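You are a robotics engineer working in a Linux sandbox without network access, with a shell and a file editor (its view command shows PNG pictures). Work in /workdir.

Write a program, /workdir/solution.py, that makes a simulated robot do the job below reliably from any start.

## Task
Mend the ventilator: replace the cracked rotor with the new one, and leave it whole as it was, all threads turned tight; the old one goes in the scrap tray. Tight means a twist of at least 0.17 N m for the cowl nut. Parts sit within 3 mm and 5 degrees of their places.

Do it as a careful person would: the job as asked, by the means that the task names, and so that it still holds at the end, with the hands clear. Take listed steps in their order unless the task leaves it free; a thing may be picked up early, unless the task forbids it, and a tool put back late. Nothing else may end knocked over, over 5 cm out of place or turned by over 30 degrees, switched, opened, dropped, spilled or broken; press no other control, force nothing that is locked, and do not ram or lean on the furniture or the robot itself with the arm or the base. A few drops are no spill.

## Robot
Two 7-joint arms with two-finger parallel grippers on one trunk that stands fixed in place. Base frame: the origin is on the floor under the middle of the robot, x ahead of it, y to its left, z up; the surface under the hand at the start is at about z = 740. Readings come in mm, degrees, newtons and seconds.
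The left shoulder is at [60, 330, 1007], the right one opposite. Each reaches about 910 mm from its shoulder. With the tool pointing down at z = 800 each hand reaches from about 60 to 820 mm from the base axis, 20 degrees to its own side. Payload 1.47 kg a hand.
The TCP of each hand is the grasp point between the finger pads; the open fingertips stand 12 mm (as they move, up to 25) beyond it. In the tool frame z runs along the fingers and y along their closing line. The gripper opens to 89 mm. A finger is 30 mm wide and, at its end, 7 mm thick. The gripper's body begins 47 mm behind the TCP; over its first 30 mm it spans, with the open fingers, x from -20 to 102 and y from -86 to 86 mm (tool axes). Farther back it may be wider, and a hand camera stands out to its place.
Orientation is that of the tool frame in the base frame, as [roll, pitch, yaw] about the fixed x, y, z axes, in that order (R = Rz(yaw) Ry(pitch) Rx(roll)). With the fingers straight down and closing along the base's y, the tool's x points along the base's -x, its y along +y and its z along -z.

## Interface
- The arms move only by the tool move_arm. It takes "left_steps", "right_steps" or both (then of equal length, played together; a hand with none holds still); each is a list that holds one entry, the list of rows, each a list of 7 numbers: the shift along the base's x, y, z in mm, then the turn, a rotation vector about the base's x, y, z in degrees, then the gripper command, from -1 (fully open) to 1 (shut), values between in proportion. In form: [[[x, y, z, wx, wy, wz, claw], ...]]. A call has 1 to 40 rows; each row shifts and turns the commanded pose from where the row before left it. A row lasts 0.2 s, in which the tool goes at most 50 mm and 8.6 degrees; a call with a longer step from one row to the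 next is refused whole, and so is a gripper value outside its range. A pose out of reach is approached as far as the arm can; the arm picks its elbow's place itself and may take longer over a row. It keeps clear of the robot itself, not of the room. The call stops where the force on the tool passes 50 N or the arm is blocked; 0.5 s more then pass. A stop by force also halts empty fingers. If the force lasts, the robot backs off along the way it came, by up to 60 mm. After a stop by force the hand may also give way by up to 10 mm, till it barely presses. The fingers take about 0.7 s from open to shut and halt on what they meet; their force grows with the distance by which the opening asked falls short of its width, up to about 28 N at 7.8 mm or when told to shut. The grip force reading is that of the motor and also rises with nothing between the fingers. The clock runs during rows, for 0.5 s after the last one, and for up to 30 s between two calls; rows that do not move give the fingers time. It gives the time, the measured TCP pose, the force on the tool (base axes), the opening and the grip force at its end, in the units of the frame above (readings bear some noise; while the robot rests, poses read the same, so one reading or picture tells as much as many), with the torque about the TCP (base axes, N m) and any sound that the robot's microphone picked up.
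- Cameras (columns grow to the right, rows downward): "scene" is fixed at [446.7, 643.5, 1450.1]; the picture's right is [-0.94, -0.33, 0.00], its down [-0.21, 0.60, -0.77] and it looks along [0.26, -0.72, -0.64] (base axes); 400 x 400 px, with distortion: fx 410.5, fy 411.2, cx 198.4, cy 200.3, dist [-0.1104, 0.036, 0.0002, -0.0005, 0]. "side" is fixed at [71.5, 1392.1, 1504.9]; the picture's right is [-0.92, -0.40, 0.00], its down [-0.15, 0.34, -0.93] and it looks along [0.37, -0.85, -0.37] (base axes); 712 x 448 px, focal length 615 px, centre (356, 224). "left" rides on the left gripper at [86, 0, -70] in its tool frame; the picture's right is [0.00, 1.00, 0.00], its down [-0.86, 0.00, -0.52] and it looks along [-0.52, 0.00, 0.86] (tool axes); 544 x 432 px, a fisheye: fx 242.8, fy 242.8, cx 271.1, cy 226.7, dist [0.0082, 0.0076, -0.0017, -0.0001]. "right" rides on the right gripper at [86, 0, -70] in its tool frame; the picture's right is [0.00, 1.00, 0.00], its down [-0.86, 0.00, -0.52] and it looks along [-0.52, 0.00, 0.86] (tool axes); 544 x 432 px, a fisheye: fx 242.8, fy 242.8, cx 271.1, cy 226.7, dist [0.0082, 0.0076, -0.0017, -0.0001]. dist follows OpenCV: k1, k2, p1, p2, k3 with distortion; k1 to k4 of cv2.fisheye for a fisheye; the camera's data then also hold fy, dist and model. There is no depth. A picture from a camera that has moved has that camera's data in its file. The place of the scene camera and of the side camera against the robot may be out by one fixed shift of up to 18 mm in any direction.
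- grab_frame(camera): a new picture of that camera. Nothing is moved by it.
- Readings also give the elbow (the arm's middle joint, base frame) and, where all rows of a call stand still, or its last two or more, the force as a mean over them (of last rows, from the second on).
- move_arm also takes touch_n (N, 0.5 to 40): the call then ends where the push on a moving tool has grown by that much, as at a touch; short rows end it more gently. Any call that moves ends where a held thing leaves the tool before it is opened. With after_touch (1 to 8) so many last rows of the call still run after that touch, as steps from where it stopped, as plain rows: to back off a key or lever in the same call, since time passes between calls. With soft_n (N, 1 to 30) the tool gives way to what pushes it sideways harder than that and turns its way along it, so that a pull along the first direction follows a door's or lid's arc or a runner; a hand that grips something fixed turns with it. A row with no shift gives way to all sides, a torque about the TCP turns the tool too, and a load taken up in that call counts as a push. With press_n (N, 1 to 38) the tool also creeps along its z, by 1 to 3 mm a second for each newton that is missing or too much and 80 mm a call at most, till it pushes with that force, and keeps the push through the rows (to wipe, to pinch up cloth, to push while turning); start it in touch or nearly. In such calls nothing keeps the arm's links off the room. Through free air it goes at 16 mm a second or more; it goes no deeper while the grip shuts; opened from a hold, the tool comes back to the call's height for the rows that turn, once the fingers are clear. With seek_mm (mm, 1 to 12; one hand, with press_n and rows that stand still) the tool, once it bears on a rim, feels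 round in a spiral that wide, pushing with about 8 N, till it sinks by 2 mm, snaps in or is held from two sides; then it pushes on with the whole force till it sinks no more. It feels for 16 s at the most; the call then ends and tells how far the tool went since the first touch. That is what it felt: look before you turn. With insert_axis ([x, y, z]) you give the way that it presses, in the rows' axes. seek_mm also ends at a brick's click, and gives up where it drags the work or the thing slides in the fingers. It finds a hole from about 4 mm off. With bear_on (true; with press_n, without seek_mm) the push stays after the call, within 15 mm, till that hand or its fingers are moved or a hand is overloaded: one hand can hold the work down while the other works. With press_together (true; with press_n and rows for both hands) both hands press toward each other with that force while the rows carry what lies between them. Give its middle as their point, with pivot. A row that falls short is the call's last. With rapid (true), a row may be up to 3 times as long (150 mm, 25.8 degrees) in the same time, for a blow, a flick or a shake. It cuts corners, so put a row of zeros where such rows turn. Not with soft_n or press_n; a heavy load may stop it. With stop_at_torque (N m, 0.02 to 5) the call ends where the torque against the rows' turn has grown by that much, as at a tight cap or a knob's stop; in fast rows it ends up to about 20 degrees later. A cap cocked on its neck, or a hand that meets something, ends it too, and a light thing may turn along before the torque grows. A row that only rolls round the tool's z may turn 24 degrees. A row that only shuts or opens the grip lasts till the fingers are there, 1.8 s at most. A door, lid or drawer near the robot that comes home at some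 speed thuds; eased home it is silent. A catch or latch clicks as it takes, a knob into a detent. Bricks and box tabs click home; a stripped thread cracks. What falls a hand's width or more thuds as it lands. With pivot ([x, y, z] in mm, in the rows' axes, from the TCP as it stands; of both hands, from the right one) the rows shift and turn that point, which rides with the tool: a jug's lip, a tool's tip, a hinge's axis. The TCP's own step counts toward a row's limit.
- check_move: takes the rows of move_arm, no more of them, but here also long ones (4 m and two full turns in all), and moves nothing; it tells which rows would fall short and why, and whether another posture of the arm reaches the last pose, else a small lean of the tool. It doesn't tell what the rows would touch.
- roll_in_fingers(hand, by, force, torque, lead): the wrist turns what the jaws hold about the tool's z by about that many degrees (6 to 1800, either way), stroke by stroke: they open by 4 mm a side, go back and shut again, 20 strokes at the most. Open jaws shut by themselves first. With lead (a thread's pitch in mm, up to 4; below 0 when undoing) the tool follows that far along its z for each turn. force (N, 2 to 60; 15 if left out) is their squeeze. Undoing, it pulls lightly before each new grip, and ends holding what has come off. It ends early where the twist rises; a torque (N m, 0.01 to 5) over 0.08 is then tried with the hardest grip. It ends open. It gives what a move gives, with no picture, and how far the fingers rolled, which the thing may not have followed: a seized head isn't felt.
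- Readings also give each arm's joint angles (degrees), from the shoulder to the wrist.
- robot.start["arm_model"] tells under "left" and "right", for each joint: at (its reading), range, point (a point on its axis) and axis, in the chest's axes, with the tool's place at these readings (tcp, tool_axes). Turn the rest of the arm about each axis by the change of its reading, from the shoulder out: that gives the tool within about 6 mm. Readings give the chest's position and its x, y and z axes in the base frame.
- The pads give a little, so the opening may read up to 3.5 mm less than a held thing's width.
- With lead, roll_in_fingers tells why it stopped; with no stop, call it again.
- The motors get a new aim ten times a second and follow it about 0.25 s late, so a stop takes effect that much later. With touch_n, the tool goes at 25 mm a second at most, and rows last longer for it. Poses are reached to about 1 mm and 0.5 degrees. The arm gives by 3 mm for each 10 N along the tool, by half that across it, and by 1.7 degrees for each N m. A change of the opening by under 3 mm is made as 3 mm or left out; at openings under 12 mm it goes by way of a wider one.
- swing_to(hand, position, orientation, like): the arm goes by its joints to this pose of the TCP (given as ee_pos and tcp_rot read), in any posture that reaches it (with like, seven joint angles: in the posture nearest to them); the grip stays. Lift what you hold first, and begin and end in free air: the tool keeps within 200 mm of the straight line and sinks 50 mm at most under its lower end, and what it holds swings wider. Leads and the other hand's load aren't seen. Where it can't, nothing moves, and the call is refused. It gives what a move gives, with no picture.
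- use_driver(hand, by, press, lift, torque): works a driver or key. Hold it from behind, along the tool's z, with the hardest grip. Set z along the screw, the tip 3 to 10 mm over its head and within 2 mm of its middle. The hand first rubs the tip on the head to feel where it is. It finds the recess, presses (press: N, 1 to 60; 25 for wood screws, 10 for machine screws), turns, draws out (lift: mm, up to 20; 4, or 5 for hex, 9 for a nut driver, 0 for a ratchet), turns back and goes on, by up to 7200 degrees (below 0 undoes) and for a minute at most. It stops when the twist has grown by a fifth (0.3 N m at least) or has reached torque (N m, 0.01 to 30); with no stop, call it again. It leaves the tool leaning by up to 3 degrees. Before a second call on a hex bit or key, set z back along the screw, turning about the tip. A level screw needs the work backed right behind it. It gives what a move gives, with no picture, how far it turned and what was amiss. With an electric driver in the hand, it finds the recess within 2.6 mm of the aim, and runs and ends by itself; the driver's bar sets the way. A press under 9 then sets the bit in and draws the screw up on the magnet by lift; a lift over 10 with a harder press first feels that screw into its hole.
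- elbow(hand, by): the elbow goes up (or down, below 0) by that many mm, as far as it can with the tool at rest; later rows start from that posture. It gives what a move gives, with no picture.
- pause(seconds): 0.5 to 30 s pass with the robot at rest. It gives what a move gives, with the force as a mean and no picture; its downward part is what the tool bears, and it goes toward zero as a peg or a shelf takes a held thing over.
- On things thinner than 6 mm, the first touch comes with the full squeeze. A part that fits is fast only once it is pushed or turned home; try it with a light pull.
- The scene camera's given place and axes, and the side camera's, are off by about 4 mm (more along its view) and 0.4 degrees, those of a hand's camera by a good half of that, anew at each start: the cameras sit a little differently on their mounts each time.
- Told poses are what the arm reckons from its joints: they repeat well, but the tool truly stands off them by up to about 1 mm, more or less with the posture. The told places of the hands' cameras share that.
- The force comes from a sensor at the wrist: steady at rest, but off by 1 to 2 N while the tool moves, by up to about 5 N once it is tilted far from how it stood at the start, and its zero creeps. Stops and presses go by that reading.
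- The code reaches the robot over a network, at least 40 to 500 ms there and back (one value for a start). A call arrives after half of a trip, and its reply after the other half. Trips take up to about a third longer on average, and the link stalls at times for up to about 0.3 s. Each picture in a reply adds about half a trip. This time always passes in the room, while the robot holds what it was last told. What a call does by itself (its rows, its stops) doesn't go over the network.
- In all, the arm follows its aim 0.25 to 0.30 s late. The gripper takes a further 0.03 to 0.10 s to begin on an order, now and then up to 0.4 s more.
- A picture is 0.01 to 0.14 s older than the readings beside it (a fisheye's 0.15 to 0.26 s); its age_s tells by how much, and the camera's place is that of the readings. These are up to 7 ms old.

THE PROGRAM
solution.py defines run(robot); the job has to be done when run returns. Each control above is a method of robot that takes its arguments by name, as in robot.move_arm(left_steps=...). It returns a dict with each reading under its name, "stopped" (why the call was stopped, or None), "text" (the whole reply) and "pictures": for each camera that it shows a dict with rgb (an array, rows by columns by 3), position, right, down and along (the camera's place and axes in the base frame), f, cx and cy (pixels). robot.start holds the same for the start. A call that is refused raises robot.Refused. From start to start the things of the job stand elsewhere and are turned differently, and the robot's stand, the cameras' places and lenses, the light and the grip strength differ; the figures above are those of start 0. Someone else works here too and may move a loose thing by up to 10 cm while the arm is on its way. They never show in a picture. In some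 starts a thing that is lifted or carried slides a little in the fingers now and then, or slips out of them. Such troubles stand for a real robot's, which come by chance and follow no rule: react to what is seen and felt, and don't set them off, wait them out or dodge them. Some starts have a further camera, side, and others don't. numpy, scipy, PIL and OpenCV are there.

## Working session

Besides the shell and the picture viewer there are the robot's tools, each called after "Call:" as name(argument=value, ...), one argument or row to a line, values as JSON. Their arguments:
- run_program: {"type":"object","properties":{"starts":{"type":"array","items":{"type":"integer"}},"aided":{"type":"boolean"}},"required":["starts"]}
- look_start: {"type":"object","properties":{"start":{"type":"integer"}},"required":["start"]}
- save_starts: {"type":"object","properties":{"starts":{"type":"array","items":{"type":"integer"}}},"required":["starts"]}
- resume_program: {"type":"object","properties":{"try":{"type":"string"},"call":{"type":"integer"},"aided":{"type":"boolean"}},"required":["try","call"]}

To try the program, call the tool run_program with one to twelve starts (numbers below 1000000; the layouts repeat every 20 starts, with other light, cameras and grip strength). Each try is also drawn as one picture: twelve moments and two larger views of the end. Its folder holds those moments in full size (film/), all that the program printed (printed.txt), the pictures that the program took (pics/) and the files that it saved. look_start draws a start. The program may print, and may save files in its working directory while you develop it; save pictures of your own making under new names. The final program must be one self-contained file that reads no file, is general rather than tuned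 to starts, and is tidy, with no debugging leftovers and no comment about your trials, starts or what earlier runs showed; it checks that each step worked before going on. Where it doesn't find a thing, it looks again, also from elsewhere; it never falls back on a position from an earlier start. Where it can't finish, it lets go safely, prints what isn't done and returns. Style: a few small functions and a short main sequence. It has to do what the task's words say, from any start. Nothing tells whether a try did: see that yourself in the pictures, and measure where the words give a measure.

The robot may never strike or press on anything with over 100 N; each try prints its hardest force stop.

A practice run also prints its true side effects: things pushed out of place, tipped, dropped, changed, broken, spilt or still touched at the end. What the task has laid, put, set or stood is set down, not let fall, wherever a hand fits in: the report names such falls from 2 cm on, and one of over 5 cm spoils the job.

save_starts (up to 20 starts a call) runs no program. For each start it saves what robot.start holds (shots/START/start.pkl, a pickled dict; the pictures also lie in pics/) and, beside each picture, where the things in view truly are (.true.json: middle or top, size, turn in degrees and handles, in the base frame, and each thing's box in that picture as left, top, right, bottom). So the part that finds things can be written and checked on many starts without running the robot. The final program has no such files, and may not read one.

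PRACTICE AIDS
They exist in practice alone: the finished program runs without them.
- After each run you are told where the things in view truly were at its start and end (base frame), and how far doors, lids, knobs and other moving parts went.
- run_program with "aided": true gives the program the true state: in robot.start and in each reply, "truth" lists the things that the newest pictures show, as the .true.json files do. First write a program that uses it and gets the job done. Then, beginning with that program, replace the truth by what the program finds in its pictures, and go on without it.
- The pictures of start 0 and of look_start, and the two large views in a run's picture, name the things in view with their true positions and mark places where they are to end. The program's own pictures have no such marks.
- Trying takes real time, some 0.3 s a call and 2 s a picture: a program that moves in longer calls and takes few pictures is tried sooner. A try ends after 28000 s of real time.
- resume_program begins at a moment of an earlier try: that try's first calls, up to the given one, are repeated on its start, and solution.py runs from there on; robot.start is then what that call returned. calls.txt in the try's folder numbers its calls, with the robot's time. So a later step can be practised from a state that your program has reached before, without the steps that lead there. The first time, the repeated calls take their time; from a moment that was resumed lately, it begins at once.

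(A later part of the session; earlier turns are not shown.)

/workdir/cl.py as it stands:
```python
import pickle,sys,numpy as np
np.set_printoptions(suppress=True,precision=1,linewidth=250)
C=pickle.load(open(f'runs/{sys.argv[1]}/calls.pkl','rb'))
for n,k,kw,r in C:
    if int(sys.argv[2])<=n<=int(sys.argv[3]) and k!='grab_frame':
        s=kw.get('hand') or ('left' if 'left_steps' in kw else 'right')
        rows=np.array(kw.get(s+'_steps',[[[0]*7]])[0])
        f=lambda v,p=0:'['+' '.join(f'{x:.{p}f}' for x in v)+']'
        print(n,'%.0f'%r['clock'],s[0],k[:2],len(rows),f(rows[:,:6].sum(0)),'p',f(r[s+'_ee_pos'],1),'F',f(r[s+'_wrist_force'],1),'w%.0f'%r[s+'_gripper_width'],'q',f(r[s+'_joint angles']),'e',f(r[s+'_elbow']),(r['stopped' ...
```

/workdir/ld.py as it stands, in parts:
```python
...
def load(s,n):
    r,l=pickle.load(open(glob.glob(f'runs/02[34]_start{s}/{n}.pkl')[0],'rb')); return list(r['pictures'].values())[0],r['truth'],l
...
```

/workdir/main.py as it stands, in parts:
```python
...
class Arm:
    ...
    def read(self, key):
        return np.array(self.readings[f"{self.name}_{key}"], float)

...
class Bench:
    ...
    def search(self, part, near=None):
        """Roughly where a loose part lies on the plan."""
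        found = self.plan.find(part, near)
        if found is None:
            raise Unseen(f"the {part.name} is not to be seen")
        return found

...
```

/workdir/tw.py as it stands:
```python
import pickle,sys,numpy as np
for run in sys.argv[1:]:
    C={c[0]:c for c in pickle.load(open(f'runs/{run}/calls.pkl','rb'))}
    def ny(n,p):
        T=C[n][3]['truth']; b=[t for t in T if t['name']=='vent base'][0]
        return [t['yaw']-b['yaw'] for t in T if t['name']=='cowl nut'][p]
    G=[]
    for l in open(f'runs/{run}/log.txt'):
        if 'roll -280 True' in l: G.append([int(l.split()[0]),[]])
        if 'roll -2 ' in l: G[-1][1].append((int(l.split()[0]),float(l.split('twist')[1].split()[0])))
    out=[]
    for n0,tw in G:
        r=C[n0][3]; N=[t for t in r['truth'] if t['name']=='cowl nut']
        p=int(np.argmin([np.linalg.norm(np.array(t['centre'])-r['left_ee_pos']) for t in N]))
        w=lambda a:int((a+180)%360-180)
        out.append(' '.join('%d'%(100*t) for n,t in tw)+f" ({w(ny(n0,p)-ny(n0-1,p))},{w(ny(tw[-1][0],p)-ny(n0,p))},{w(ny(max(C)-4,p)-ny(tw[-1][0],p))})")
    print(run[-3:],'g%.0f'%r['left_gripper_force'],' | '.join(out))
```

```bash
cd /workdir && grep -n -A48 "== screw the nuts" runs/053_start334/log.txt | cut -c1-230
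```

```text
102:363 604 == screw the nuts on tight
103-369 611   locate cowl [582.52 146.22] 0.89
104-369 611   vent [582.52 146.22] 119.4 cowl [] base [582, 146, 771] y-60; fly screen [580, 146, 768] y-60; cowl [582, 146, 795] y-60; rotor [582, 147, 777] y-96; nut [410, 185, 747] y-179; nut [467, 257, 747] y180; cracked rotor
105-369 611   search cowl nut [410. 185.] 0.75
106-371 613   locate cowl nut [409.98 184.89] 0.99
107-376 622   take cowl nut [409.79 184.83 740.  ] [ 0.42 -0.   26.6 ]
108-379 627   roll 140 False yaw 255 push -0.3 twist 0.00 [551.51 203.01 830.4 ]
109-383 635   lower left [550.8  201.97 799.7 ]
110-385 644   roll -180 False yaw 75 push 3.9 twist 0.03 [550.94 201.48 799.2 ]
111-386 645   fast True -3.4 [551.48 201.26 799.9 ]
112-392 652   locate cowl [583.6  145.74] 0.83
113-392 652   vent [583.6  145.74] 119.6 cowl [1] base [583, 146, 771] y-60; fly screen [584, 145, 768] y-62; cowl [583, 146, 795] y-60; rotor [583, 147, 777] y-95; nut [551, 202, 809] y150; nut [467, 257, 747] y180; cracked rotor
114-392 652   search cowl nut [470.  257.5] 0.71
115-394 654   locate cowl nut [467.1  257.72] 0.98
116-399 662   take cowl nut [466.78 257.53 740.  ] [-0.03 -0.   27.  ]
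117-402 668   roll 140 False yaw 247 push -0.4 twist -0.01 [615.38  90.38 829.8 ]
118-406 675   lower left [614.84  90.1  801.8 ]
119-408 682   roll -180 False yaw 67 push 2.9 twist 0.01 [614.96  89.9  801.2 ]
120-409 684   fast True -3.3 [616.01  89.29 802.  ]
121-415 690   locate cowl [584.41 144.74] 0.77
122-415 690   vent [584.41 144.74] 119.7 cowl [1, -1] base [583, 145, 771] y-60; fly screen [584, 144, 768] y-62; cowl [584, 145, 795] y-60; rotor [583, 146, 777] y-95; nut [551, 201, 809] y150; nut [615, 90, 809] y126; cracked ro
123-421 704   lower right [508.56 104.88 746.1 ]
124-423 707   hold 28 [508.73 104.93 745.99] [ 1.3  0.6 14.2] [   6.   44.   43.  118. -135.   39. -144.]
125-426 707   locate cowl [584.34 144.83] 0.76
126-426 707   vent [584.34 144.83] 119.7 cowl [1, -1] base [583, 145, 771] y-60; fly screen [584, 144, 768] y-62; cowl [584, 145, 795] y-60; rotor [583, 146, 777] y-95; nut [551, 201, 809] y150; nut [615, 90, 809] y126; scrap tray
127-432 724   roll -280 False yaw 27 push -0.4 twist 0.01 [616.06  90.28 799.2 ]
128-438 741   roll -280 False yaw 27 push 0.1 twist 0.03 [616.55  90.17 798.9 ]
129-443 756   roll -280 False yaw 27 push 0.1 twist -0.01 [616.62  88.56 799.1 ]
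130-448 770   roll -280 False yaw 26 push -0.1 twist 0.02 [614.83  89.16 798.3 ]
131-454 786   roll -280 False yaw 27 push 0.2 twist -0.01 [615.5  89.4 798.7]
132-458 799   roll -280 False yaw 26 push 1.8 twist 0.02 [616.42  89.96 798.4 ]
133-463 813   roll -280 False yaw 27 push 0.1 twist 0.02 [616.56  89.78 798.7 ]
134-467 820   roll -280 True yaw 282 push 1.5 twist -0.13 [616.43  89.73 799.5 ]
135-470 825   roll -2 False yaw 280 push 0.1 twist 0.15 [615.97  88.13 799.7 ]
136-471 826   roll -2 False yaw 278 push 0.7 twist 0.14 [615.87  87.92 799.7 ]
137-472 828   roll -2 False yaw 275 push 0.6 twist 0.20 [615.83  87.91 799.7 ]
138-473 829   roll -2 False yaw 273 push 0.1 twist 0.30 [615.84  87.76 799.7 ]
139-474 830   roll -2 False yaw 270 push 0.0 twist 0.31 [615.79  87.74 799.7 ]
140-480 840   lower left [616.36  89.36 810.6 ]
141-485 845   locate cowl [584.84 144.13] 0.75
142-485 845   vent [584.84 144.13] 119.4 cowl [1, -1] base [584, 144, 771] y-60; fly screen [585, 144, 768] y-61; cowl [585, 144, 795] y-61; rotor [584, 145, 777] y-96; nut [553, 200, 809] y150; nut [616, 88, 803] y-72; scrap tray
143-492 864   roll -280 False yaw 35 push 0.2 twist 0.00 [553.2  200.33 798.6 ]
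144-496 877   roll -280 False yaw 35 push 0.5 twist 0.03 [552.95 200.02 798.1 ]
145-500 891   roll -280 False yaw 35 push 2.4 twist 0.01 [553.65 200.53 798.1 ]
146-505 905   roll -280 False yaw 35 push 3.1 twist 0.01 [553.66 200.28 798.5 ]
147-509 920   roll -280 False yaw 35 push -0.2 twist 0.02 [553.43 200.32 797.5 ]
148-513 933   roll -280 False yaw 35 push 0.0 twist -0.01 [553.53 200.22 797.2 ]
149-518 947   roll -280 False yaw 35 push -0.1 twist 0.02 [554.23 200.62 799.1 ]
150-522 954   roll -280 True yaw 293 push -0.1 twist -0.08 [552.84 200.12 798.6 ]
```

```bash
cd /workdir && awk '$1>=364 && $1<=440' runs/052_start334/calls.txt | awk '{printf "%s:%s:%s(%.1f) ", $1,$2,substr($4,1,2),$2-p; p=$2}'; echo; echo; awk '$1>=379 && $1<=435' runs/052_start52803/calls.txt | awk '{printf "%s:%s:%s(%.1f) ", $1,$2,substr($4,1,2),$2-p; p=$2}'; echo; echo; awk '$1>=450 && $1<=600' runs/052_start334/calls.txt | awk '{printf "%s:%s(%.1f) ", $1,substr($4,1,1),$2-p; p=$2}'; echo; echo; awk '$1>=445 && $1<=600' runs/052_start52803/calls.txt | awk '{printf "%s:%s(%.1f) ", $1,substr($4,1,1),$2-p; p=$2}'; echo; python3 cl.py 053_start334 371 391 | cut -c1-100
```

```text
364:607.8:gr(607.8) 365:610.0:mo(2.2) 366:610.0:gr(0.0) 367:611.7:mo(1.7) 368:613.2:mo(1.5) 369:615.2:mo(2.0) 370:616.0:mo(0.8) 371:617.2:mo(1.2) 372:619.0:mo(1.8) 373:620.8:mo(1.8) 374:622.8:mo(2.0) 375:623.8:mo(1.0) 376:624.6:mo(0.8) 377:625.5:mo(0.9) 378:626.3:mo(0.8) 379:631.9:mo(5.6) 380:633.1:mo(1.2) 381:634.3:mo(1.2) 382:635.7:mo(1.4) 383:637.0:mo(1.3) 384:639.0:mo(2.0) 385:642.0:mo(3.0) 386:643.0:mo(1.0) 387:644.2:mo(1.2) 388:645.9:mo(1.7) 389:649.3:mo(3.4) 390:649.4:gr(0.1) 391:651.5:mo(2.1) 392:651.6:gr(0.1) 393:651.8:gr(0.2) 394:653.9:mo(2.1) 395:654.0:gr(0.1) 396:655.6:mo(1.6) 397:657.1:mo(1.5) 398:658.9:mo(1.8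) 399:660.3:mo(1.4) 400:661.9:mo(1.6) 401:663.4:mo(1.5) 402:665.5:mo(2.1) 403:666.5:mo(1.0) 404:670.3:mo(3.8) 405:671.4:mo(1.1) 406:672.8:mo(1.4) 407:678.0:mo(5.2) 408:679.6:mo(1.6) 409:681.1:mo(1.5) 410:682.3:mo(1.2) 411:683.3:mo(1.0) 412:685.7:mo(2.4) 413:685.9:gr(0.2) 414:686.0:gr(0.1) 415:688.0:mo(2.0) 416:688.0:gr(0.0) 417:689.6:mo(1.6) 418:691.0:mo(1.4) 419:693.1:mo(2.1) 420:694.5:mo(1.4) 421:696.1:mo(1.6) 422:698.4:mo(2.3) 423:700.4:mo(2.0) 424:701.5:mo(1.1) 425:702.4:mo(0.9) 426:703.2:mo(0.8) 427:704.0:mo(0.8) 428:704.8:mo(0.8) 429:708.9:mo(4.1) 430:710.1:mo(1.2) 431:711.5:mo(1.4) 432:719.2:mo(7.7) 433:720.8:mo(1.6) 434:722.2:mo(1.4) 435:723.6:mo(1.4) 436:724.7:mo(1.1) 437:727.5:mo(2.8) 438:727.6:gr(0.1) 439:727.8:gr(0.2) 440:731.6:sw(3.8) 

379:698.0:gr(698.0) 380:700.0:mo(2.0) 381:700.2:gr(0.2) 382:702.0:mo(1.8) 383:703.6:mo(1.6) 384:705.8:mo(2.2) 385:706.8:mo(1.0) 386:707.8:mo(1.0) 387:709.2:mo(1.4) 388:710.9:mo(1.7) 389:713.2:mo(2.3) 390:715.4:mo(2.2) 391:716.5:mo(1.1) 392:717.4:mo(0.9) 393:722.6:mo(5.2) 394:724.4:mo(1.8) 395:725.7:mo(1.3) 396:727.0:mo(1.3) 397:729.3:mo(2.3) 398:730.7:mo(1.4) 399:732.8:mo(2.1) 400:736.0:mo(3.2) 401:737.2:mo(1.2) 402:739.0:mo(1.8) 403:740.7:mo(1.7) 404:744.2:mo(3.5) 405:744.4:gr(0.2) 406:747.3:mo(2.9) 407:747.5:gr(0.2) 408:747.9:gr(0.4) 409:750.0:mo(2.1) 410:750.2:gr(0.2) 411:751.9:mo(1.7) 412:753.4:mo(1.5) 413:755.5:mo(2.1) 414:756.5:mo(1.0) 415:757.9:mo(1.4) 416:759.6:mo(1.7) 417:761.9:mo(2.3) 418:764.1:mo(2.2) 419:765.2:mo(1.1) 420:766.1:mo(0.9) 421:767.0:mo(0.9) 422:768.0:mo(1.0) 423:769.0:mo(1.0) 424:773.5:mo(4.5) 425:774.8:mo(1.3) 426:776.4:mo(1.6) 427:782.7:mo(6.3) 428:784.2:mo(1.5) 429:785.8:mo(1.6) 430:787.1:mo(1.3) 431:788.3:mo(1.2) 432:791.2:mo(2.9) 433:791.4:gr(0.2) 434:791.8:gr(0.4) 435:796.2:sw(4.4) 

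450:g(745.7) 451:m(1.9) 452:m(1.9) 453:m(2.3) 454:m(1.4) 455:m(7.9) 456:m(1.2) 457:m(3.2) 458:m(1.6) 459:m(7.8) 460:m(1.2) 461:m(3.4) 462:m(1.3) 463:m(7.8) 464:m(1.2) 465:m(3.2) 466:m(0.9) 467:m(0.8) 468:m(1.2) 469:m(8.0) 470:m(1.2) 471:m(3.3) 472:m(0.8) 473:m(0.8) 474:m(1.3) 475:m(7.8) 476:m(1.3) 477:m(3.2) 478:m(1.4) 479:m(7.8) 480:m(1.2) 481:m(3.2) 482:m(0.9) 483:m(1.4) 484:m(7.8) 485:m(1.2) 486:m(3.3) 487:m(0.8) 488:m(1.2) 489:m(1.5) 490:m(2.0) 491:m(1.2) 492:m(1.3) 493:m(1.2) 494:m(1.2) 495:m(1.2) 496:m(1.3) 497:m(1.2) 498:m(1.0) 499:m(1.5) 500:m(0.8) 501:m(4.3) 502:m(1.2) 503:m(0.9) 504:m(2.1) 505:m(2.0) 506:g(0.1) 507:g(0.2) 508:m(1.5) 509:m(2.0) 510:m(0.9) 511:m(2.0) 512:m(1.6) 513:m(2.2) 514:m(0.8) 515:m(1.5) 516:m(8.2) 517:m(1.2) 518:m(3.2) 519:m(1.2) 520:m(7.9) 521:m(1.2) 522:m(3.3) 523:m(1.2) 524:m(7.9) 525:m(1.2) 526:m(3.2) 527:m(0.8) 528:m(1.2) 529:m(7.9) 530:m(1.2) 531:m(3.4) 532:m(1.4) 533:m(7.8) 534:m(1.6) 535:m(3.3) 536:m(0.8) 537:m(1.2) 538:m(7.8) 539:m(1.3) 540:m(3.2) 541:m(0.8) 542:m(1.3) 543:m(8.2) 544:m(1.2) 545:m(3.2) 546:m(1.4) 547:m(1.5) 548:m(2.3) 549:m(1.2) 550:m(1.3) 551:m(1.2) 552:m(1.2) 553:m(1.2) 554:m(1.3) 555:m(1.2) 556:m(1.0) 557:m(1.2) 558:m(0.9) 559:m(4.4) 560:m(1.0) 561:m(0.9) 562:m(2.0) 563:m(1.8) 564:g(0.1) 565:g(0.2) 566:m(2.5) 567:m(2.8) 568:m(0.8) 569:m(2.2) 570:m(2.3) 571:m(1.6) 572:m(0.9) 573:m(2.0) 574:m(1.3) 575:m(1.2) 576:m(1.2) 577:m(1.2) 578:m(1.3) 579:m(1.0) 580:m(1.4) 581:m(0.9) 582:m(4.3) 583:m(1.0) 584:m(1.2) 585:m(1.3) 586:m(2.0) 587:m(0.9) 588:m(1.2) 589:m(2.4) 590:s(3.7) 591:m(1.0) 592:m(1.9) 593:m(2.6) 594:g(0.1) 595:m(2.1) 596:g(0.1) 597:g(0.2) 598:m(2.3) 599:m(2.0) 600:m(1.2) 

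445:g(813.7) 446:m(2.7) 447:m(2.9) 448:m(2.3) 449:m(1.0) 450:m(1.4) 451:m(7.9) 452:m(1.3) 453:m(3.4) 454:m(0.9) 455:m(1.5) 456:m(8.0) 457:m(1.3) 458:m(3.4) 459:m(1.3) 460:m(7.9) 461:m(1.4) 462:m(3.3) 463:m(1.5) 464:m(7.9) 465:m(1.3) 466:m(3.4) 467:m(0.9) 468:m(1.3) 469:m(8.5) 470:m(1.4) 471:m(3.3) 472:m(1.3) 473:m(7.9) 474:m(1.4) 475:m(3.4) 476:m(0.9) 477:m(1.3) 478:m(8.3) 479:m(1.3) 480:m(3.4) 481:m(1.3) 482:m(1.5) 483:m(2.1) 484:m(1.3) 485:m(1.4) 486:m(1.3) 487:m(1.3) 488:m(1.4) 489:m(1.3) 490:m(1.4) 491:m(1.3) 492:m(1.3) 493:m(1.4) 494:m(1.3) 495:m(1.3) 496:m(1.2) 497:m(1.5) 498:m(1.0) 499:m(4.6) 500:m(1.3) 501:m(1.1) 502:m(2.1) 503:m(2.2) 504:g(0.2) 505:g(0.3) 506:m(1.9) 507:m(2.1) 508:m(2.1) 509:m(2.4) 510:m(0.9) 511:m(1.3) 512:m(9.1) 513:m(1.4) 514:m(3.4) 515:m(1.0) 516:m(1.3) 517:m(7.9) 518:m(1.4) 519:m(3.3) 520:m(1.3) 521:m(7.9) 522:m(1.3) 523:m(3.4) 524:m(0.9) 525:m(1.3) 526:m(8.0) 527:m(1.3) 528:m(3.3) 529:m(0.9) 530:m(1.6) 531:m(8.0) 532:m(1.3) 533:m(3.4) 534:m(1.5) 535:m(8.1) 536:m(1.3) 537:m(3.3) 538:m(1.3) 539:m(8.0) 540:m(1.4) 541:m(3.3) 542:m(0.9) 543:m(0.9) 544:m(1.4) 545:m(2.0) 546:m(2.1) 547:m(1.3) 548:m(1.3) 549:m(1.3) 550:m(1.3) 551:m(1.4) 552:m(1.3) 553:m(1.3) 554:m(1.3) 555:m(1.3) 556:m(1.4) 557:m(1.3) 558:m(1.1) 559:m(1.6) 560:m(0.9) 561:m(4.6) 562:m(1.2) 563:m(1.2) 564:m(1.9) 565:m(2.0) 566:g(0.2) 567:g(0.3) 568:m(1.9) 569:m(2.1) 570:m(0.9) 571:m(2.2) 572:m(2.3) 573:m(0.9) 574:m(1.6) 575:m(1.3) 576:m(2.2) 577:m(1.6) 578:m(1.3) 579:m(1.3) 580:m(1.4) 581:m(1.3) 582:m(1.1) 583:m(1.5) 584:m(1.0) 585:m(4.6) 586:m(1.2) 587:m(1.3) 588:m(1.5) 589:m(2.1) 590:m(1.1) 591:m(1.2) 592:m(7.3) 593:s(5.6) 594:m(1.2) 595:m(1.9) 596:m(2.8) 597:g(0.1) 598:m(2.9) 599:g(0.2) 600:g(0.4) 
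372 616 l mo 4 [52 -68 -86 -0 -0 -20] p [410.5 185.5 854.9] F [0.1 0.6 -0.1] w39 q [6 -7 17 145 3 42
373 617 l mo 4 [-0 -1 -57 0 -0 0] p [409.4 184.7 797.7] F [0.2 0.5 -0.2] w39 q [5 2 17 148 -1 31 -50
374 619 l mo 7 [1 0 -30 0 0 0] p [410.0 184.2 767.6] F [0.2 0.6 -0.1] w39 q [6 7 16 148 -4 25 -47] e
375 621 l mo 1 [0 0 -0 0 0 0] p [409.6 185.3 767.3] F [0.2 0.4 0.0] w39 q [6 7 16 148 -4 25 -47] e [
376 622 l mo 2 [0 0 0 0 0 0] p [409.7 185.1 766.6] F [0.3 0.5 0.1] w23 q [6 7 16 148 -5 25 -46] e [1
377 624 l mo 5 [0 0 90 -0 -0 0] p [409.4 184.8 856.7] F [0.1 0.6 -0.6] w23 q [6 -8 17 145 4 42 -53] 
378 625 l mo 5 [142 18 -0 0 0 8] p [552.3 202.9 857.5] F [0.3 0.3 0.0] w23 q [3 15 12 117 -4 48 -47]
379 627 l mo 7 [0 0 0 0 0 140] p [551.4 202.6 857.0] F [0.3 0.6 -0.3] w23 q [19 15 -4 117 2 48 89] e
380 628 l mo 2 [-0 -1 -16 0 0 0] p [550.9 201.3 840.5] F [0.2 0.5 -0.2] w23 q [19 17 -4 118 2 45 89]
381 632 l mo 29 [0 0 -23 0 0 0] p [550.8 201.6 828.0] F [0.2 0.5 -0.1] w23 q [19 18 -4 119 2 44 88] 
382 634 l mo 14 [0 0 -10 0 0 0] p [550.7 201.7 826.3] F [0.1 0.7 0.0] w23 q [19 18 -4 119 2 43 88] e
383 635 l mo 11 [0 0 -9 0 0 0] p [550.7 201.6 826.3] F [0.3 0.7 0.0] w23 q [19 18 -4 119 2 43 88] e 
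384 636 l mo 4 [-1 0 -2 0 0 0] p [550.7 201.6 826.3] F [-1.6 1.3 4.1] w23 q [19 18 -4 119 2 43 88] e
385 644 l mo 23 [0 0 -0 0 0 -180] p [551.0 201.9 825.8] F [-1.2 0.9 3.9] w23 q [-7 19 22 119 -10 44 
386 645 l mo 5 [2 -0 4 0 -0 0] p [551.5 201.5 826.5] F [-0.1 0.7 -3.4] w23 q [-6 19 22 119 -11 44 -8
387 647 l mo 4 [-1 0 -3 0 0 0] p [551.0 202.0 825.8] F [1.6 1.6 1.8] w23 q [-6 19 22 119 -11 43 -82]
388 648 l mo 2 [0 0 0 0 0 0] p [550.6 201.5 824.5] F [0.2 0.6 -0.3] w37 q [-6 19 22 119 -11 43 -82] 
389 649 l mo 2 [0 0 30 -0 0 0] p [551.0 202.1 855.0] F [0.2 0.5 -0.2] w37 q [-7 16 23 117 -8 48 -84]
390 652 l mo 9 [-24 9 131 0 0 55] p [526.4 211.0 985.4] F [0.2 0.6 -0.2] w37 q [-5 2 20 112 -1 66 -3
```

```bash
cd /workdir && cat > dev/phase.py <<'E'
import pickle,glob,os,numpy as np
w=lambda a:int((a+180)%360-180)
out=[]
for d in sorted(glob.glob('runs/0[345]*')):
    if not os.path.exists(d+'/log.txt') or not os.path.exists(d+'/calls.pkl'): continue
    L=open(d+'/log.txt').read().split('\n')
    if not any('== clear the hands' in l for l in L) or not any('== put the vent' in l for l in L): continue
    C={c[0]:c for c in pickle.load(open(d+'/calls.pkl','rb'))}
    def ny(n):
        T=C[n][3].get('truth',[]); b=[t for t in T if t['name']=='vent base']; N=[t for t in T if t['name']=='cowl nut']
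        return [t['yaw']-b[0]['yaw'] for t in N] if b and len(N)==2 else None
    hs=[int(l.split()[0]) for l in L if '  hold ' in l]
    e=[int(l.split()[0]) for l in L if '   vent ' in l][-1]
    if not hs: continue
    a,b=ny(hs[-1]+3),ny(e)
    if a and b:
        for i in (0,1): out.append((w(a[i]),w(b[i]),w(b[i]-a[i]),d[5:]))
out.sort()
print(len(out))
A=np.array([o[:3] for o in out])
for o in out:
    if abs(w(o[0]-190))>35 or abs(w(o[2]-165))>25: print(o)
print(np.percentile((A[:,2])%360,[0,5,50,95,100]))
E
python3 dev/phase.py
```

```text
84
(-172, -96, 76, '036_start240')
(-159, -134, 25, '049_start248')
(-158, -49, 109, '049_start245')
(-73, 97, 170, '032_start196')
(55, -159, 146, '033_start210')
(57, -137, 166, '033_start210')
[ 25. 145. 162. 168. 170.]
```

```bash
cd /workdir && python3 tw.py 036_start240 049_start248 049_start245 049_start244 053_start334 053_start52803; grep -h "heard" runs/049_start248/log.txt runs/049_start245/log.txt | cut -c1-200; grep -A70 "== screw the nuts" runs/049_start248/log.txt | tail -52 | cut -c1-250
```

```text
240 g28 14 16 25 26 30 (-42,-11,0) | 34 41 (-122,0,-1) | 7 4 19 13 28 27 (3,-3,0)
248 g29 16 15 12 12 22 24 23 15 21 27 28 (-19,-17,-1) | 22 1 28 26 (-164,-9,0) | 30 30 (0,-1,0)
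245 g28 11 15 14 12 19 24 22 28 26 (-22,-14,1) | 10 3 7 14 9 23 16 32 28 (-76,-16,1) | 10 4 13 24 20 28 28 (5,-6,1)
244 g28 16 19 28 20 16 17 9 20 26 (-27,-7,-2) | 24 19 20 22 27 35 (-23,-14,1) | 16 9 10 16 21 22 26 31 (4,-6,0)
334 g27 15 14 20 30 31 (-28,-11,0) | 5 16 11 18 12 18 16 30 30 (-24,-11,0) | 32 36 (0,0,-1)
803 g28 10 14 12 20 18 26 25 27 (-38,-11,-5) | 0 5 19 17 17 21 26 15 24 16 35 (-21,-13,0) | 25 28 37 (-3,-4,1)
227 436    !! ['heard: pop']  
319 591    !! ['heard: snap']  
222 428    !! ['heard: pop']  
316 585    !! ['heard: snap']  
415 748   locate cowl [524.31 253.99] 0.81
415 748   vent [524.31 253.99] 125.4 cowl [1, -1] base [524, 253, 771] y-54; fly screen [525, 254, 768] y-56; cowl [524, 254, 795] y-54; rotor [524, 252, 777] y44; nut [487, 305, 809] y147; nut [562, 201, 809] y121; cracked rotor [597, -160, 755] y-5
421 764   lower right [455.96 202.79 746.02]
422 767   hold 36 [456.11 202.97 745.94] [-0.5 -2.2 13. ] [  19.   48.   40.  109. -132.   37. -149.]
425 767   locate cowl [524.33 253.96] 0.79
425 767   vent [524.33 253.96] 125.5 cowl [1, -1] base [524, 253, 771] y-54; fly screen [525, 254, 768] y-56; cowl [524, 254, 795] y-54; rotor [524, 252, 777] y44; nut [487, 305, 809] y147; nut [562, 201, 809] y121; scrap tray [595, -160, 757] y-90
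432 786   roll -280 False yaw 36 push 0.2 twist 0.02 [560.92 201.77 798.2 ]
436 800   roll -280 False yaw 36 push 0.1 twist 0.00 [561.68 202.06 797.8 ]
441 815   roll -280 False yaw 36 push 0.0 twist 0.01 [561.88 202.19 798.3 ]
445 829   roll -280 False yaw 36 push 0.2 twist -0.02 [561.43 201.65 797.9 ]
450 844   roll -280 False yaw 35 push 0.0 twist 0.00 [561.71 201.76 798.2 ]
454 859   roll -280 False yaw 36 push 0.3 twist 0.01 [561.47 201.45 797.7 ]
460 875   roll -280 False yaw 36 push -0.1 twist -0.01 [560.88 201.33 798.1 ]
465 883   roll -280 True yaw 293 push 0.0 twist 0.00 [561.39 201.73 799.9 ]
468 888   roll -2 False yaw 291 push -0.1 twist 0.16 [561.45 201.71 799.8 ]
469 890   roll -2 False yaw 289 push 0.0 twist 0.15 [561.35 201.91 799.8 ]
470 891   roll -2 False yaw 286 push -0.1 twist 0.12 [561.36 202.01 799.8 ]
471 892   roll -2 False yaw 284 push 0.1 twist 0.12 [561.45 201.74 799.8 ]
472 894   roll -2 False yaw 281 push -0.2 twist 0.22 [561.37 201.8  799.8 ]
473 895   roll -2 False yaw 279 push -0.1 twist 0.24 [561.37 201.9  799.8 ]
474 896   roll -2 False yaw 276 push -0.1 twist 0.23 [561.38 202.09 799.8 ]
475 898   roll -2 False yaw 274 push 0.1 twist 0.15 [561.48 201.83 799.8 ]
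476 899   roll -2 False yaw 271 push -0.2 twist 0.21 [561.48 201.79 799.8 ]
477 900   roll -2 False yaw 269 push 0.0 twist 0.27 [561.43 201.78 799.8 ]
478 902   roll -2 False yaw 266 push 0.6 twist 0.29 [561.53 201.78 799.8 ]
484 913   lower left [561.95 202.36 810.7 ]
489 918   locate cowl [524.82 253.8 ] 0.77
489 918   vent [524.82 253.8 ] 125.4 cowl [1, -1] base [525, 253, 771] y-54; fly screen [525, 254, 768] y-57; cowl [524, 253, 795] y-54; rotor [524, 252, 777] y44; nut [487, 305, 809] y147; nut [562, 201, 803] y-76; scrap tray [595, -160, 757] y-90
496 938   roll -280 False yaw 47 push 0.3 twist 0.02 [487.4  305.24 798.2 ]
500 952   roll -280 False yaw 46 push 0.0 twist 0.02 [487.61 305.27 797.6 ]
504 966   roll -280 False yaw 47 push 0.2 twist 0.03 [487.47 305.47 797.  ]
509 981   roll -280 False yaw 47 push 0.0 twist 0.03 [487.03 305.25 799.2 ]
513 995   roll -280 False yaw 47 push -0.1 twist 0.04 [487.53 305.71 798.5 ]
517 1009   roll -280 False yaw 47 push 3.3 twist 0.03 [487.7  305.94 798.3 ]
523 1026   roll -280 False yaw 47 push 2.9 twist 0.02 [487.4 305.6 799.2]
527 1037   roll -280 True yaw 164 push 2.9 twist -0.09 [486.87 306.07 798.5 ]
530 1042   roll -2 False yaw 162 push 0.3 twist 0.22 [487.32 306.26 798.4 ]
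531 1044   roll -2 False yaw 159 push 0.2 twist 0.01 [487.24 306.31 798.4 ]
532 1045   roll -2 False yaw 157 push 0.0 twist 0.28 [487.29 306.29 798.3 ]
533 1046   roll -2 False yaw 154 push 0.1 twist 0.26 [487.3  306.29 798.3 ]
539 1057   lower left [487.86 306.42 810.6 ]
543 1060   locate cowl [525.37 255.07] 0.79
543 1060   vent [525.37 255.07] 125.6 cowl [1, -1] base [525, 254, 771] y-54; fly screen [525, 255, 768] y-56; cowl [525, 255, 795] y-54; rotor [524, 254, 777] y44; nut [488, 306, 803] y172; nut [563, 202, 803] y-76; scrap tray [595, -160, 757] y-90
551 1075   roll -280 True yaw 298 push 0.6 twist -0.16 [562.34 203.42 800.4 ]
553 1078   roll -2 False yaw 297 push -0.1 twist 0.30 [562.14 202.32 800.3 ]
554 1080   roll -2 False yaw 294 push 0.1 twist 0.30 [562.2  202.31 800.3 ]
560 1091   lower left [562.8 203.  810.8]
560 1091 == put the ventilator back as it stood
574 1119   locate cowl [525.23 254.71] 0.82
574 1119   vent [525.23 254.71] 126.3 cowl [1, -1] base [525, 254, 771] y-54; fly screen [526, 255, 768] y-56; cowl [525, 254, 795] y-54; rotor [525, 253, 777] y44; nut [488, 306, 803] y172; nut [563, 202, 803] y-77
579 1128   take cowl [525.31 254.7  776.  ] [ 0.2 -0.  47.7]
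588 1142   roll -83 False yaw 88 push 0.4 twist -0.08 [524.77 255.   799.  ]
```

```bash
cd /workdir && cat > solution.py <<'E'
def run(robot):
    s = robot.start
    print({k: s[k] for k in ("left_ee_pos", "left_tcp_rot", "left_wrist_force", "left_gripper_width", "stopped")})
    for cam in ("left", "scene"):
        r = robot.grab_frame(camera=cam)
        print([(t["name"], t.get("centre"), t.get("yaw"), t.get("tilt")) for t in r["truth"] if "nut" in t["name"] or "base" in t["name"]])
E
cat > dev/first.py <<'E'
import pickle,glob,os,numpy as np,re
out=[]
for d in sorted(glob.glob('runs/0[345]*')):
    if not os.path.exists(d+'/log.txt') or not os.path.exists(d+'/calls.pkl'): continue
    L=open(d+'/log.txt').read().split('\n')
    C=None
    for i,l in enumerate(L[:-2]):
        if 'lower left' in l and 'roll -180' in L[i+1]:
            C=C or {c[0]:c for c in pickle.load(open(d+'/calls.pkl','rb'))}
            n=int(l.split()[0]); p=np.array(re.search(r'\[(.*)\]',l).group(1).split(),float)
            def nut(n):
                N=[t for t in C[n][3].get('truth',[]) if t['name']=='cowl nut']
                return min(N,key=lambda t:np.linalg.norm(np.array(t['centre'])-p)) if N else None
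            a,b=nut(n),nut(int(L[i+1].split()[0]))
            if a and b: out.append((p[2],a['centre'][2],b['centre'][2],a.get('tilt',0),'True' in L[i+2],d[5:],n))
out.sort(); print(len(out))
for o in out[:22]+out[22::8]: print(o)
E
python3 dev/first.py
```

```text
90
(np.float64(794.1), 806.0, 806.0, 0, False, '036_start240', 515)
(np.float64(794.2), 806.0, 806.0, 0, False, '036_start240', 479)
(np.float64(794.3), 806.0, 806.0, 0, False, '036_start240', 505)
(np.float64(794.3), 806.0, 806.0, 1, False, '036_start240', 491)
(np.float64(798.6), 811.0, 808.0, 0, False, '036_start240', 469)
(np.float64(799.2), 809.0, 809.0, 0, True, '049_start247', 384)
(np.float64(799.4), 809.0, 809.0, 0, True, '033_start204', 557)
(np.float64(799.4), 810.0, 809.0, 0, True, '053_start52803', 389)
(np.float64(799.6), 809.0, 809.0, 0, True, '031_start188', 458)
(np.float64(799.7), 809.0, 809.0, 0, True, '036_start237', 392)
(np.float64(799.7), 809.0, 809.0, 0, True, '053_start334', 383)
(np.float64(799.9), 812.0, 808.0, 0, False, '036_start240', 526)
(np.float64(800.5), 809.0, 809.0, 0, True, '036_start233', 431)
(np.float64(800.8), 809.0, 809.0, 0, True, '031_start186', 405)
(np.float64(800.9), 809.0, 809.0, 0, True, '033_start203', 418)
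(np.float64(801.0), 809.0, 809.0, 0, True, '036_start239', 415)
(np.float64(801.0), 810.0, 809.0, 0, True, '031_start183', 391)
(np.float64(801.0), 810.0, 809.0, 1, True, '036_start240', 563)
(np.float64(801.2), 809.0, 809.0, 0, True, '031_start188', 437)
(np.float64(801.3), 809.0, 809.0, 0, True, '049_start246', 442)
(np.float64(801.4), 809.0, 809.0, 0, True, '033_start212', 490)
(np.float64(801.41), 809.0, 809.0, 0, True, '036_start238', 375)
(np.float64(801.5), 809.0, 809.0, 0, True, '031_start184', 373)
(np.float64(801.7), 809.0, 809.0, 0, True, '036_start243', 417)
(np.float64(801.8), 809.0, 809.0, 0, True, '033_start214', 474)
(np.float64(801.8), 809.0, 809.0, 0, True, '036_start243', 387)
(np.float64(801.9), 809.0, 809.0, 0, True, '035_start215', 445)
(np.float64(802.0), 809.0, 809.0, 0, True, '031_start182', 388)
(np.float64(802.0), 809.0, 809.0, 0, True, '049_start244', 437)
(np.float64(802.1), 809.0, 809.0, 0, True, '036_start242', 427)
(np.float64(802.7), 810.0, 809.0, 0, True, '049_start245', 382)
```

Call:
resume_program(
  try="052_start334",
  call=381,
  aided=true,
)

```text
start 334: the program ran to its end; ended at 635 s after 2 calls; force stops 0; side effects: rv nut is still touched; picture: runs/054_start334/film.png
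truly, at the start (base frame, mm): vent base middle [578.0, 146.0, 771.0], turned -30.0 degrees; fly screen middle [578.0, 146.0, 768.0], turned -30.0 degrees; vent cowl middle [578.0, 146.0, 795.0], turned -30.0 degrees; rotor middle [437.0, -138.0, 751.0], turned -127.0 degrees; cowl nut middle [523.0, 178.0, 803.0], turned -30.0 degrees; cowl nut middle [633.0, 114.0, 803.0], turned -30.0 degrees; scrap top [595.0, -260.0, 744.0], turned -90.0 degrees; scrap tray middle [595.0, -260.0, 757.0], turned -90.0 degrees
truly, at the end (base frame, mm): vent base middle [581.0, 153.0, 771.0], turned -60.0 degrees; fly screen middle [583.0, 152.0, 768.0], turned -59.0 degrees; vent cowl middle [581.0, 154.0, 795.0], turned -59.0 degrees; rotor middle [581.0, 154.0, 777.0], turned -96.0 degrees; cowl nut middle [548.0, 200.0, 843.0], turned -30.0 degrees; cowl nut middle [469.0, 258.0, 747.0], turned -179.0 degrees; cracked rotor middle [597.0, -260.0, 755.0], turned -56.0 degrees; scrap top [595.0, -260.0, 744.0], turned -90.0 degrees; vent leaflet middle [854.0, 40.0, 873.0], turned -86.0 degrees; scrap tray middle [595.0, -260.0, 757.0], turned -90.0 degrees
{'left_ee_pos': [549.0, 200.2, 858.1], 'left_tcp_rot': [180.0, -0.1, 74.8], 'left_wrist_force': [0.2, 0.6, -0.3], 'left_gripper_width': 23.3, 'stopped': None}
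[('vent base', [581.0, 153.0, 771.0], -60.0, 0), ('cowl nut', [549.0, 200.0, 843.0], -30.0, 6), ('cowl nut', [469.0, 258.0, 747.0], -179.0, 0)]
[('vent base', [581.0, 153.0, 771.0], -60.0, 0), ('cowl nut', [548.0, 200.0, 843.0], -30.0, 6), ('cowl nut', [469.0, 258.0, 747.0], -179.0, 0)]
```

Call:
resume_program(
  try="052_start334",
  call=378,
  aided=true,
)

```text
start 334: the program ran to its end; ended at 627 s after 2 calls; force stops 0; side effects: rv nut is still touched; picture: runs/055_start334/film.png
truly, at the start (base frame, mm): vent base middle [578.0, 146.0, 771.0], turned -30.0 degrees; fly screen middle [578.0, 146.0, 768.0], turned -30.0 degrees; vent cowl middle [578.0, 146.0, 795.0], turned -30.0 degrees; rotor middle [437.0, -138.0, 751.0], turned -127.0 degrees; cowl nut middle [523.0, 178.0, 803.0], turned -30.0 degrees; cowl nut middle [633.0, 114.0, 803.0], turned -30.0 degrees; scrap top [595.0, -260.0, 744.0], turned -90.0 degrees; scrap tray middle [595.0, -260.0, 757.0], turned -90.0 degrees
truly, at the end (base frame, mm): vent base middle [581.0, 145.0, 771.0], turned -60.0 degrees; fly screen middle [579.0, 146.0, 768.0], turned -60.0 degrees; vent cowl middle [582.0, 145.0, 795.0], turned -59.0 degrees; rotor middle [581.0, 146.0, 777.0], turned -96.0 degrees; cowl nut middle [549.0, 199.0, 826.0], turned -31.0 degrees; cowl nut middle [469.0, 258.0, 747.0], turned -179.0 degrees; cracked rotor middle [597.0, -260.0, 755.0], turned -56.0 degrees; scrap top [595.0, -260.0, 744.0], turned -90.0 degrees; vent leaflet middle [854.0, 40.0, 873.0], turned -86.0 degrees; scrap tray middle [595.0, -260.0, 757.0], turned -90.0 degrees
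{'left_ee_pos': [549.3, 200.1, 841.2], 'left_tcp_rot': [-179.9, -0.1, 74.8], 'left_wrist_force': [0.1, 0.5, -0.1], 'left_gripper_width': 23.3, 'stopped': None}
[('vent base', [581.0, 145.0, 771.0], -60.0, 0), ('cowl nut', [549.0, 199.0, 826.0], -31.0, 0), ('cowl nut', [469.0, 258.0, 747.0], -179.0, 0)]
[('vent base', [581.0, 145.0, 771.0], -60.0, 0), ('cowl nut', [549.0, 199.0, 826.0], -31.0, 0), ('cowl nut', [469.0, 258.0, 747.0], -179.0, 0)]
```

Call:
resume_program(
  try="052_start334",
  call=380,
  aided=true,
)

```text
start 334: the program ran to its end; ended at 633 s after 2 calls; force stops 0; side effects: rv nut is still touched; picture: runs/056_start334/film.png
truly, at the start (base frame, mm): vent base middle [578.0, 146.0, 771.0], turned -30.0 degrees; fly screen middle [578.0, 146.0, 768.0], turned -30.0 degrees; vent cowl middle [578.0, 146.0, 795.0], turned -30.0 degrees; rotor middle [437.0, -138.0, 751.0], turned -127.0 degrees; cowl nut middle [523.0, 178.0, 803.0], turned -30.0 degrees; cowl nut middle [633.0, 114.0, 803.0], turned -30.0 degrees; scrap top [595.0, -260.0, 744.0], turned -90.0 degrees; scrap tray middle [595.0, -260.0, 757.0], turned -90.0 degrees
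truly, at the end (base frame, mm): vent base middle [581.0, 144.0, 771.0], turned -60.0 degrees; fly screen middle [583.0, 143.0, 768.0], turned -59.0 degrees; vent cowl middle [582.0, 144.0, 795.0], turned -59.0 degrees; cowl nut middle [549.0, 199.0, 809.0], turned -30.0 degrees; cowl nut middle [469.0, 258.0, 747.0], turned -179.0 degrees; cracked rotor middle [597.0, -260.0, 755.0], turned -56.0 degrees; scrap top [595.0, -260.0, 744.0], turned -90.0 degrees; vent leaflet middle [854.0, 40.0, 873.0], turned -86.0 degrees; scrap tray middle [595.0, -260.0, 757.0], turned -90.0 degrees
{'left_ee_pos': [549.3, 199.6, 824.5], 'left_tcp_rot': [180.0, -0.1, 74.8], 'left_wrist_force': [0.6, 0.4, 0.1], 'left_gripper_width': 22.9, 'stopped': "stopped in row 3 (left hand): the force on the tool changed by as much as was asked; the commanded pose now lies on the row's line, as far along as the tool got"}
[('vent base', [581.0, 144.0, 771.0], -60.0, 0), ('cowl nut', [549.0, 199.0, 809.0], -30.0, 0), ('cowl nut', [469.0, 258.0, 747.0], -179.0, 0)]
[('vent base', [581.0, 144.0, 771.0], -60.0, 0), ('cowl nut', [549.0, 199.0, 809.0], -30.0, 0), ('cowl nut', [469.0, 258.0, 747.0], -179.0, 0)]
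```

Call:
resume_program(
  try="052_start52803",
  call=392,
  aided=true,
)

```text
start 52803: the program ran to its end; ended at 718 s after 2 calls; force stops 0; side effects: rv nut is still touched; picture: runs/057_start52803/film.png
truly, at the start (base frame, mm): vent base middle [460.0, 295.0, 771.0], turned -84.0 degrees; fly screen middle [460.0, 295.0, 768.0], turned -84.0 degrees; vent cowl middle [460.0, 295.0, 795.0], turned -84.0 degrees; rotor middle [431.0, 62.0, 751.0], turned -22.0 degrees; cowl nut middle [454.0, 358.0, 803.0], turned -84.0 degrees; cowl nut middle [467.0, 231.0, 803.0], turned -84.0 degrees; scrap top [607.0, 13.0, 744.0], turned 32.0 degrees; scrap tray middle [607.0, 13.0, 757.0], turned 32.0 degrees; vent leaflet middle [846.0, 158.0, 873.0], turned -84.0 degrees
truly, at the end (base frame, mm): vent base middle [468.0, 300.0, 771.0], turned -45.0 degrees; fly screen middle [470.0, 299.0, 768.0], turned -46.0 degrees; vent cowl middle [468.0, 299.0, 795.0], turned -45.0 degrees; rotor middle [467.0, 300.0, 777.0], turned 8.0 degrees; cowl nut middle [423.0, 345.0, 809.0], turned 135.0 degrees; cowl nut middle [513.0, 253.0, 824.0], turned -56.0 degrees; cracked rotor middle [608.0, 14.0, 755.0], turned -44.0 degrees; scrap top [607.0, 13.0, 744.0], turned 32.0 degrees; scrap tray middle [607.0, 13.0, 757.0], turned 32.0 degrees; vent leaflet middle [846.0, 158.0, 873.0], turned -84.0 degrees
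{'left_ee_pos': [513.0, 254.4, 841.5], 'left_tcp_rot': [179.9, -0.2, 80.2], 'left_wrist_force': [0.5, -0.1, 0.2], 'left_gripper_width': 23.1, 'stopped': None}
[('vent base', [468.0, 300.0, 771.0], -45.0, 0), ('cowl nut', [423.0, 345.0, 809.0], 135.0, 0), ('cowl nut', [513.0, 253.0, 824.0], -56.0, 0)]
[('vent base', [468.0, 300.0, 771.0], -45.0, 0), ('cowl nut', [423.0, 345.0, 809.0], 135.0, 0), ('cowl nut', [513.0, 253.0, 824.0], -56.0, 0)]
```

Call:
resume_program(
  try="052_start52803",
  call=395,
  aided=true,
)

```text
start 52803: the program ran to its end; ended at 726 s after 2 calls; force stops 0; side effects: rv nut is still touched; picture: runs/058_start52803/film.png
truly, at the start (base frame, mm): vent base middle [460.0, 295.0, 771.0], turned -84.0 degrees; fly screen middle [460.0, 295.0, 768.0], turned -84.0 degrees; vent cowl middle [460.0, 295.0, 795.0], turned -84.0 degrees; rotor middle [431.0, 62.0, 751.0], turned -22.0 degrees; cowl nut middle [454.0, 358.0, 803.0], turned -84.0 degrees; cowl nut middle [467.0, 231.0, 803.0], turned -84.0 degrees; scrap top [607.0, 13.0, 744.0], turned 32.0 degrees; scrap tray middle [607.0, 13.0, 757.0], turned 32.0 degrees; vent leaflet middle [846.0, 158.0, 873.0], turned -84.0 degrees
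truly, at the end (base frame, mm): vent base middle [468.0, 300.0, 771.0], turned -45.0 degrees; fly screen middle [470.0, 299.0, 768.0], turned -46.0 degrees; vent cowl middle [468.0, 299.0, 795.0], turned -45.0 degrees; cowl nut middle [423.0, 345.0, 809.0], turned 135.0 degrees; cowl nut middle [514.0, 252.0, 811.0], turned -56.0 degrees; cracked rotor middle [608.0, 14.0, 755.0], turned -44.0 degrees; scrap top [607.0, 13.0, 744.0], turned 32.0 degrees; scrap tray middle [607.0, 13.0, 757.0], turned 32.0 degrees; vent leaflet middle [846.0, 158.0, 873.0], turned -84.0 degrees
{'left_ee_pos': [513.0, 253.9, 827.8], 'left_tcp_rot': [179.9, -0.2, 80.2], 'left_wrist_force': [0.4, 0.1, 1.1], 'left_gripper_width': 23.1, 'stopped': "stopped in row 4 (left hand): the force on the tool changed by as much as was asked; the commanded pose now lies on the row's line, as far along as the tool got"}
[('vent base', [468.0, 300.0, 771.0], -45.0, 0), ('cowl nut', [423.0, 345.0, 809.0], 135.0, 0), ('cowl nut', [514.0, 252.0, 811.0], -56.0, 0)]
[('vent base', [468.0, 300.0, 771.0], -45.0, 0), ('cowl nut', [423.0, 345.0, 809.0], 135.0, 0), ('cowl nut', [514.0, 252.0, 811.0], -56.0, 0)]
```

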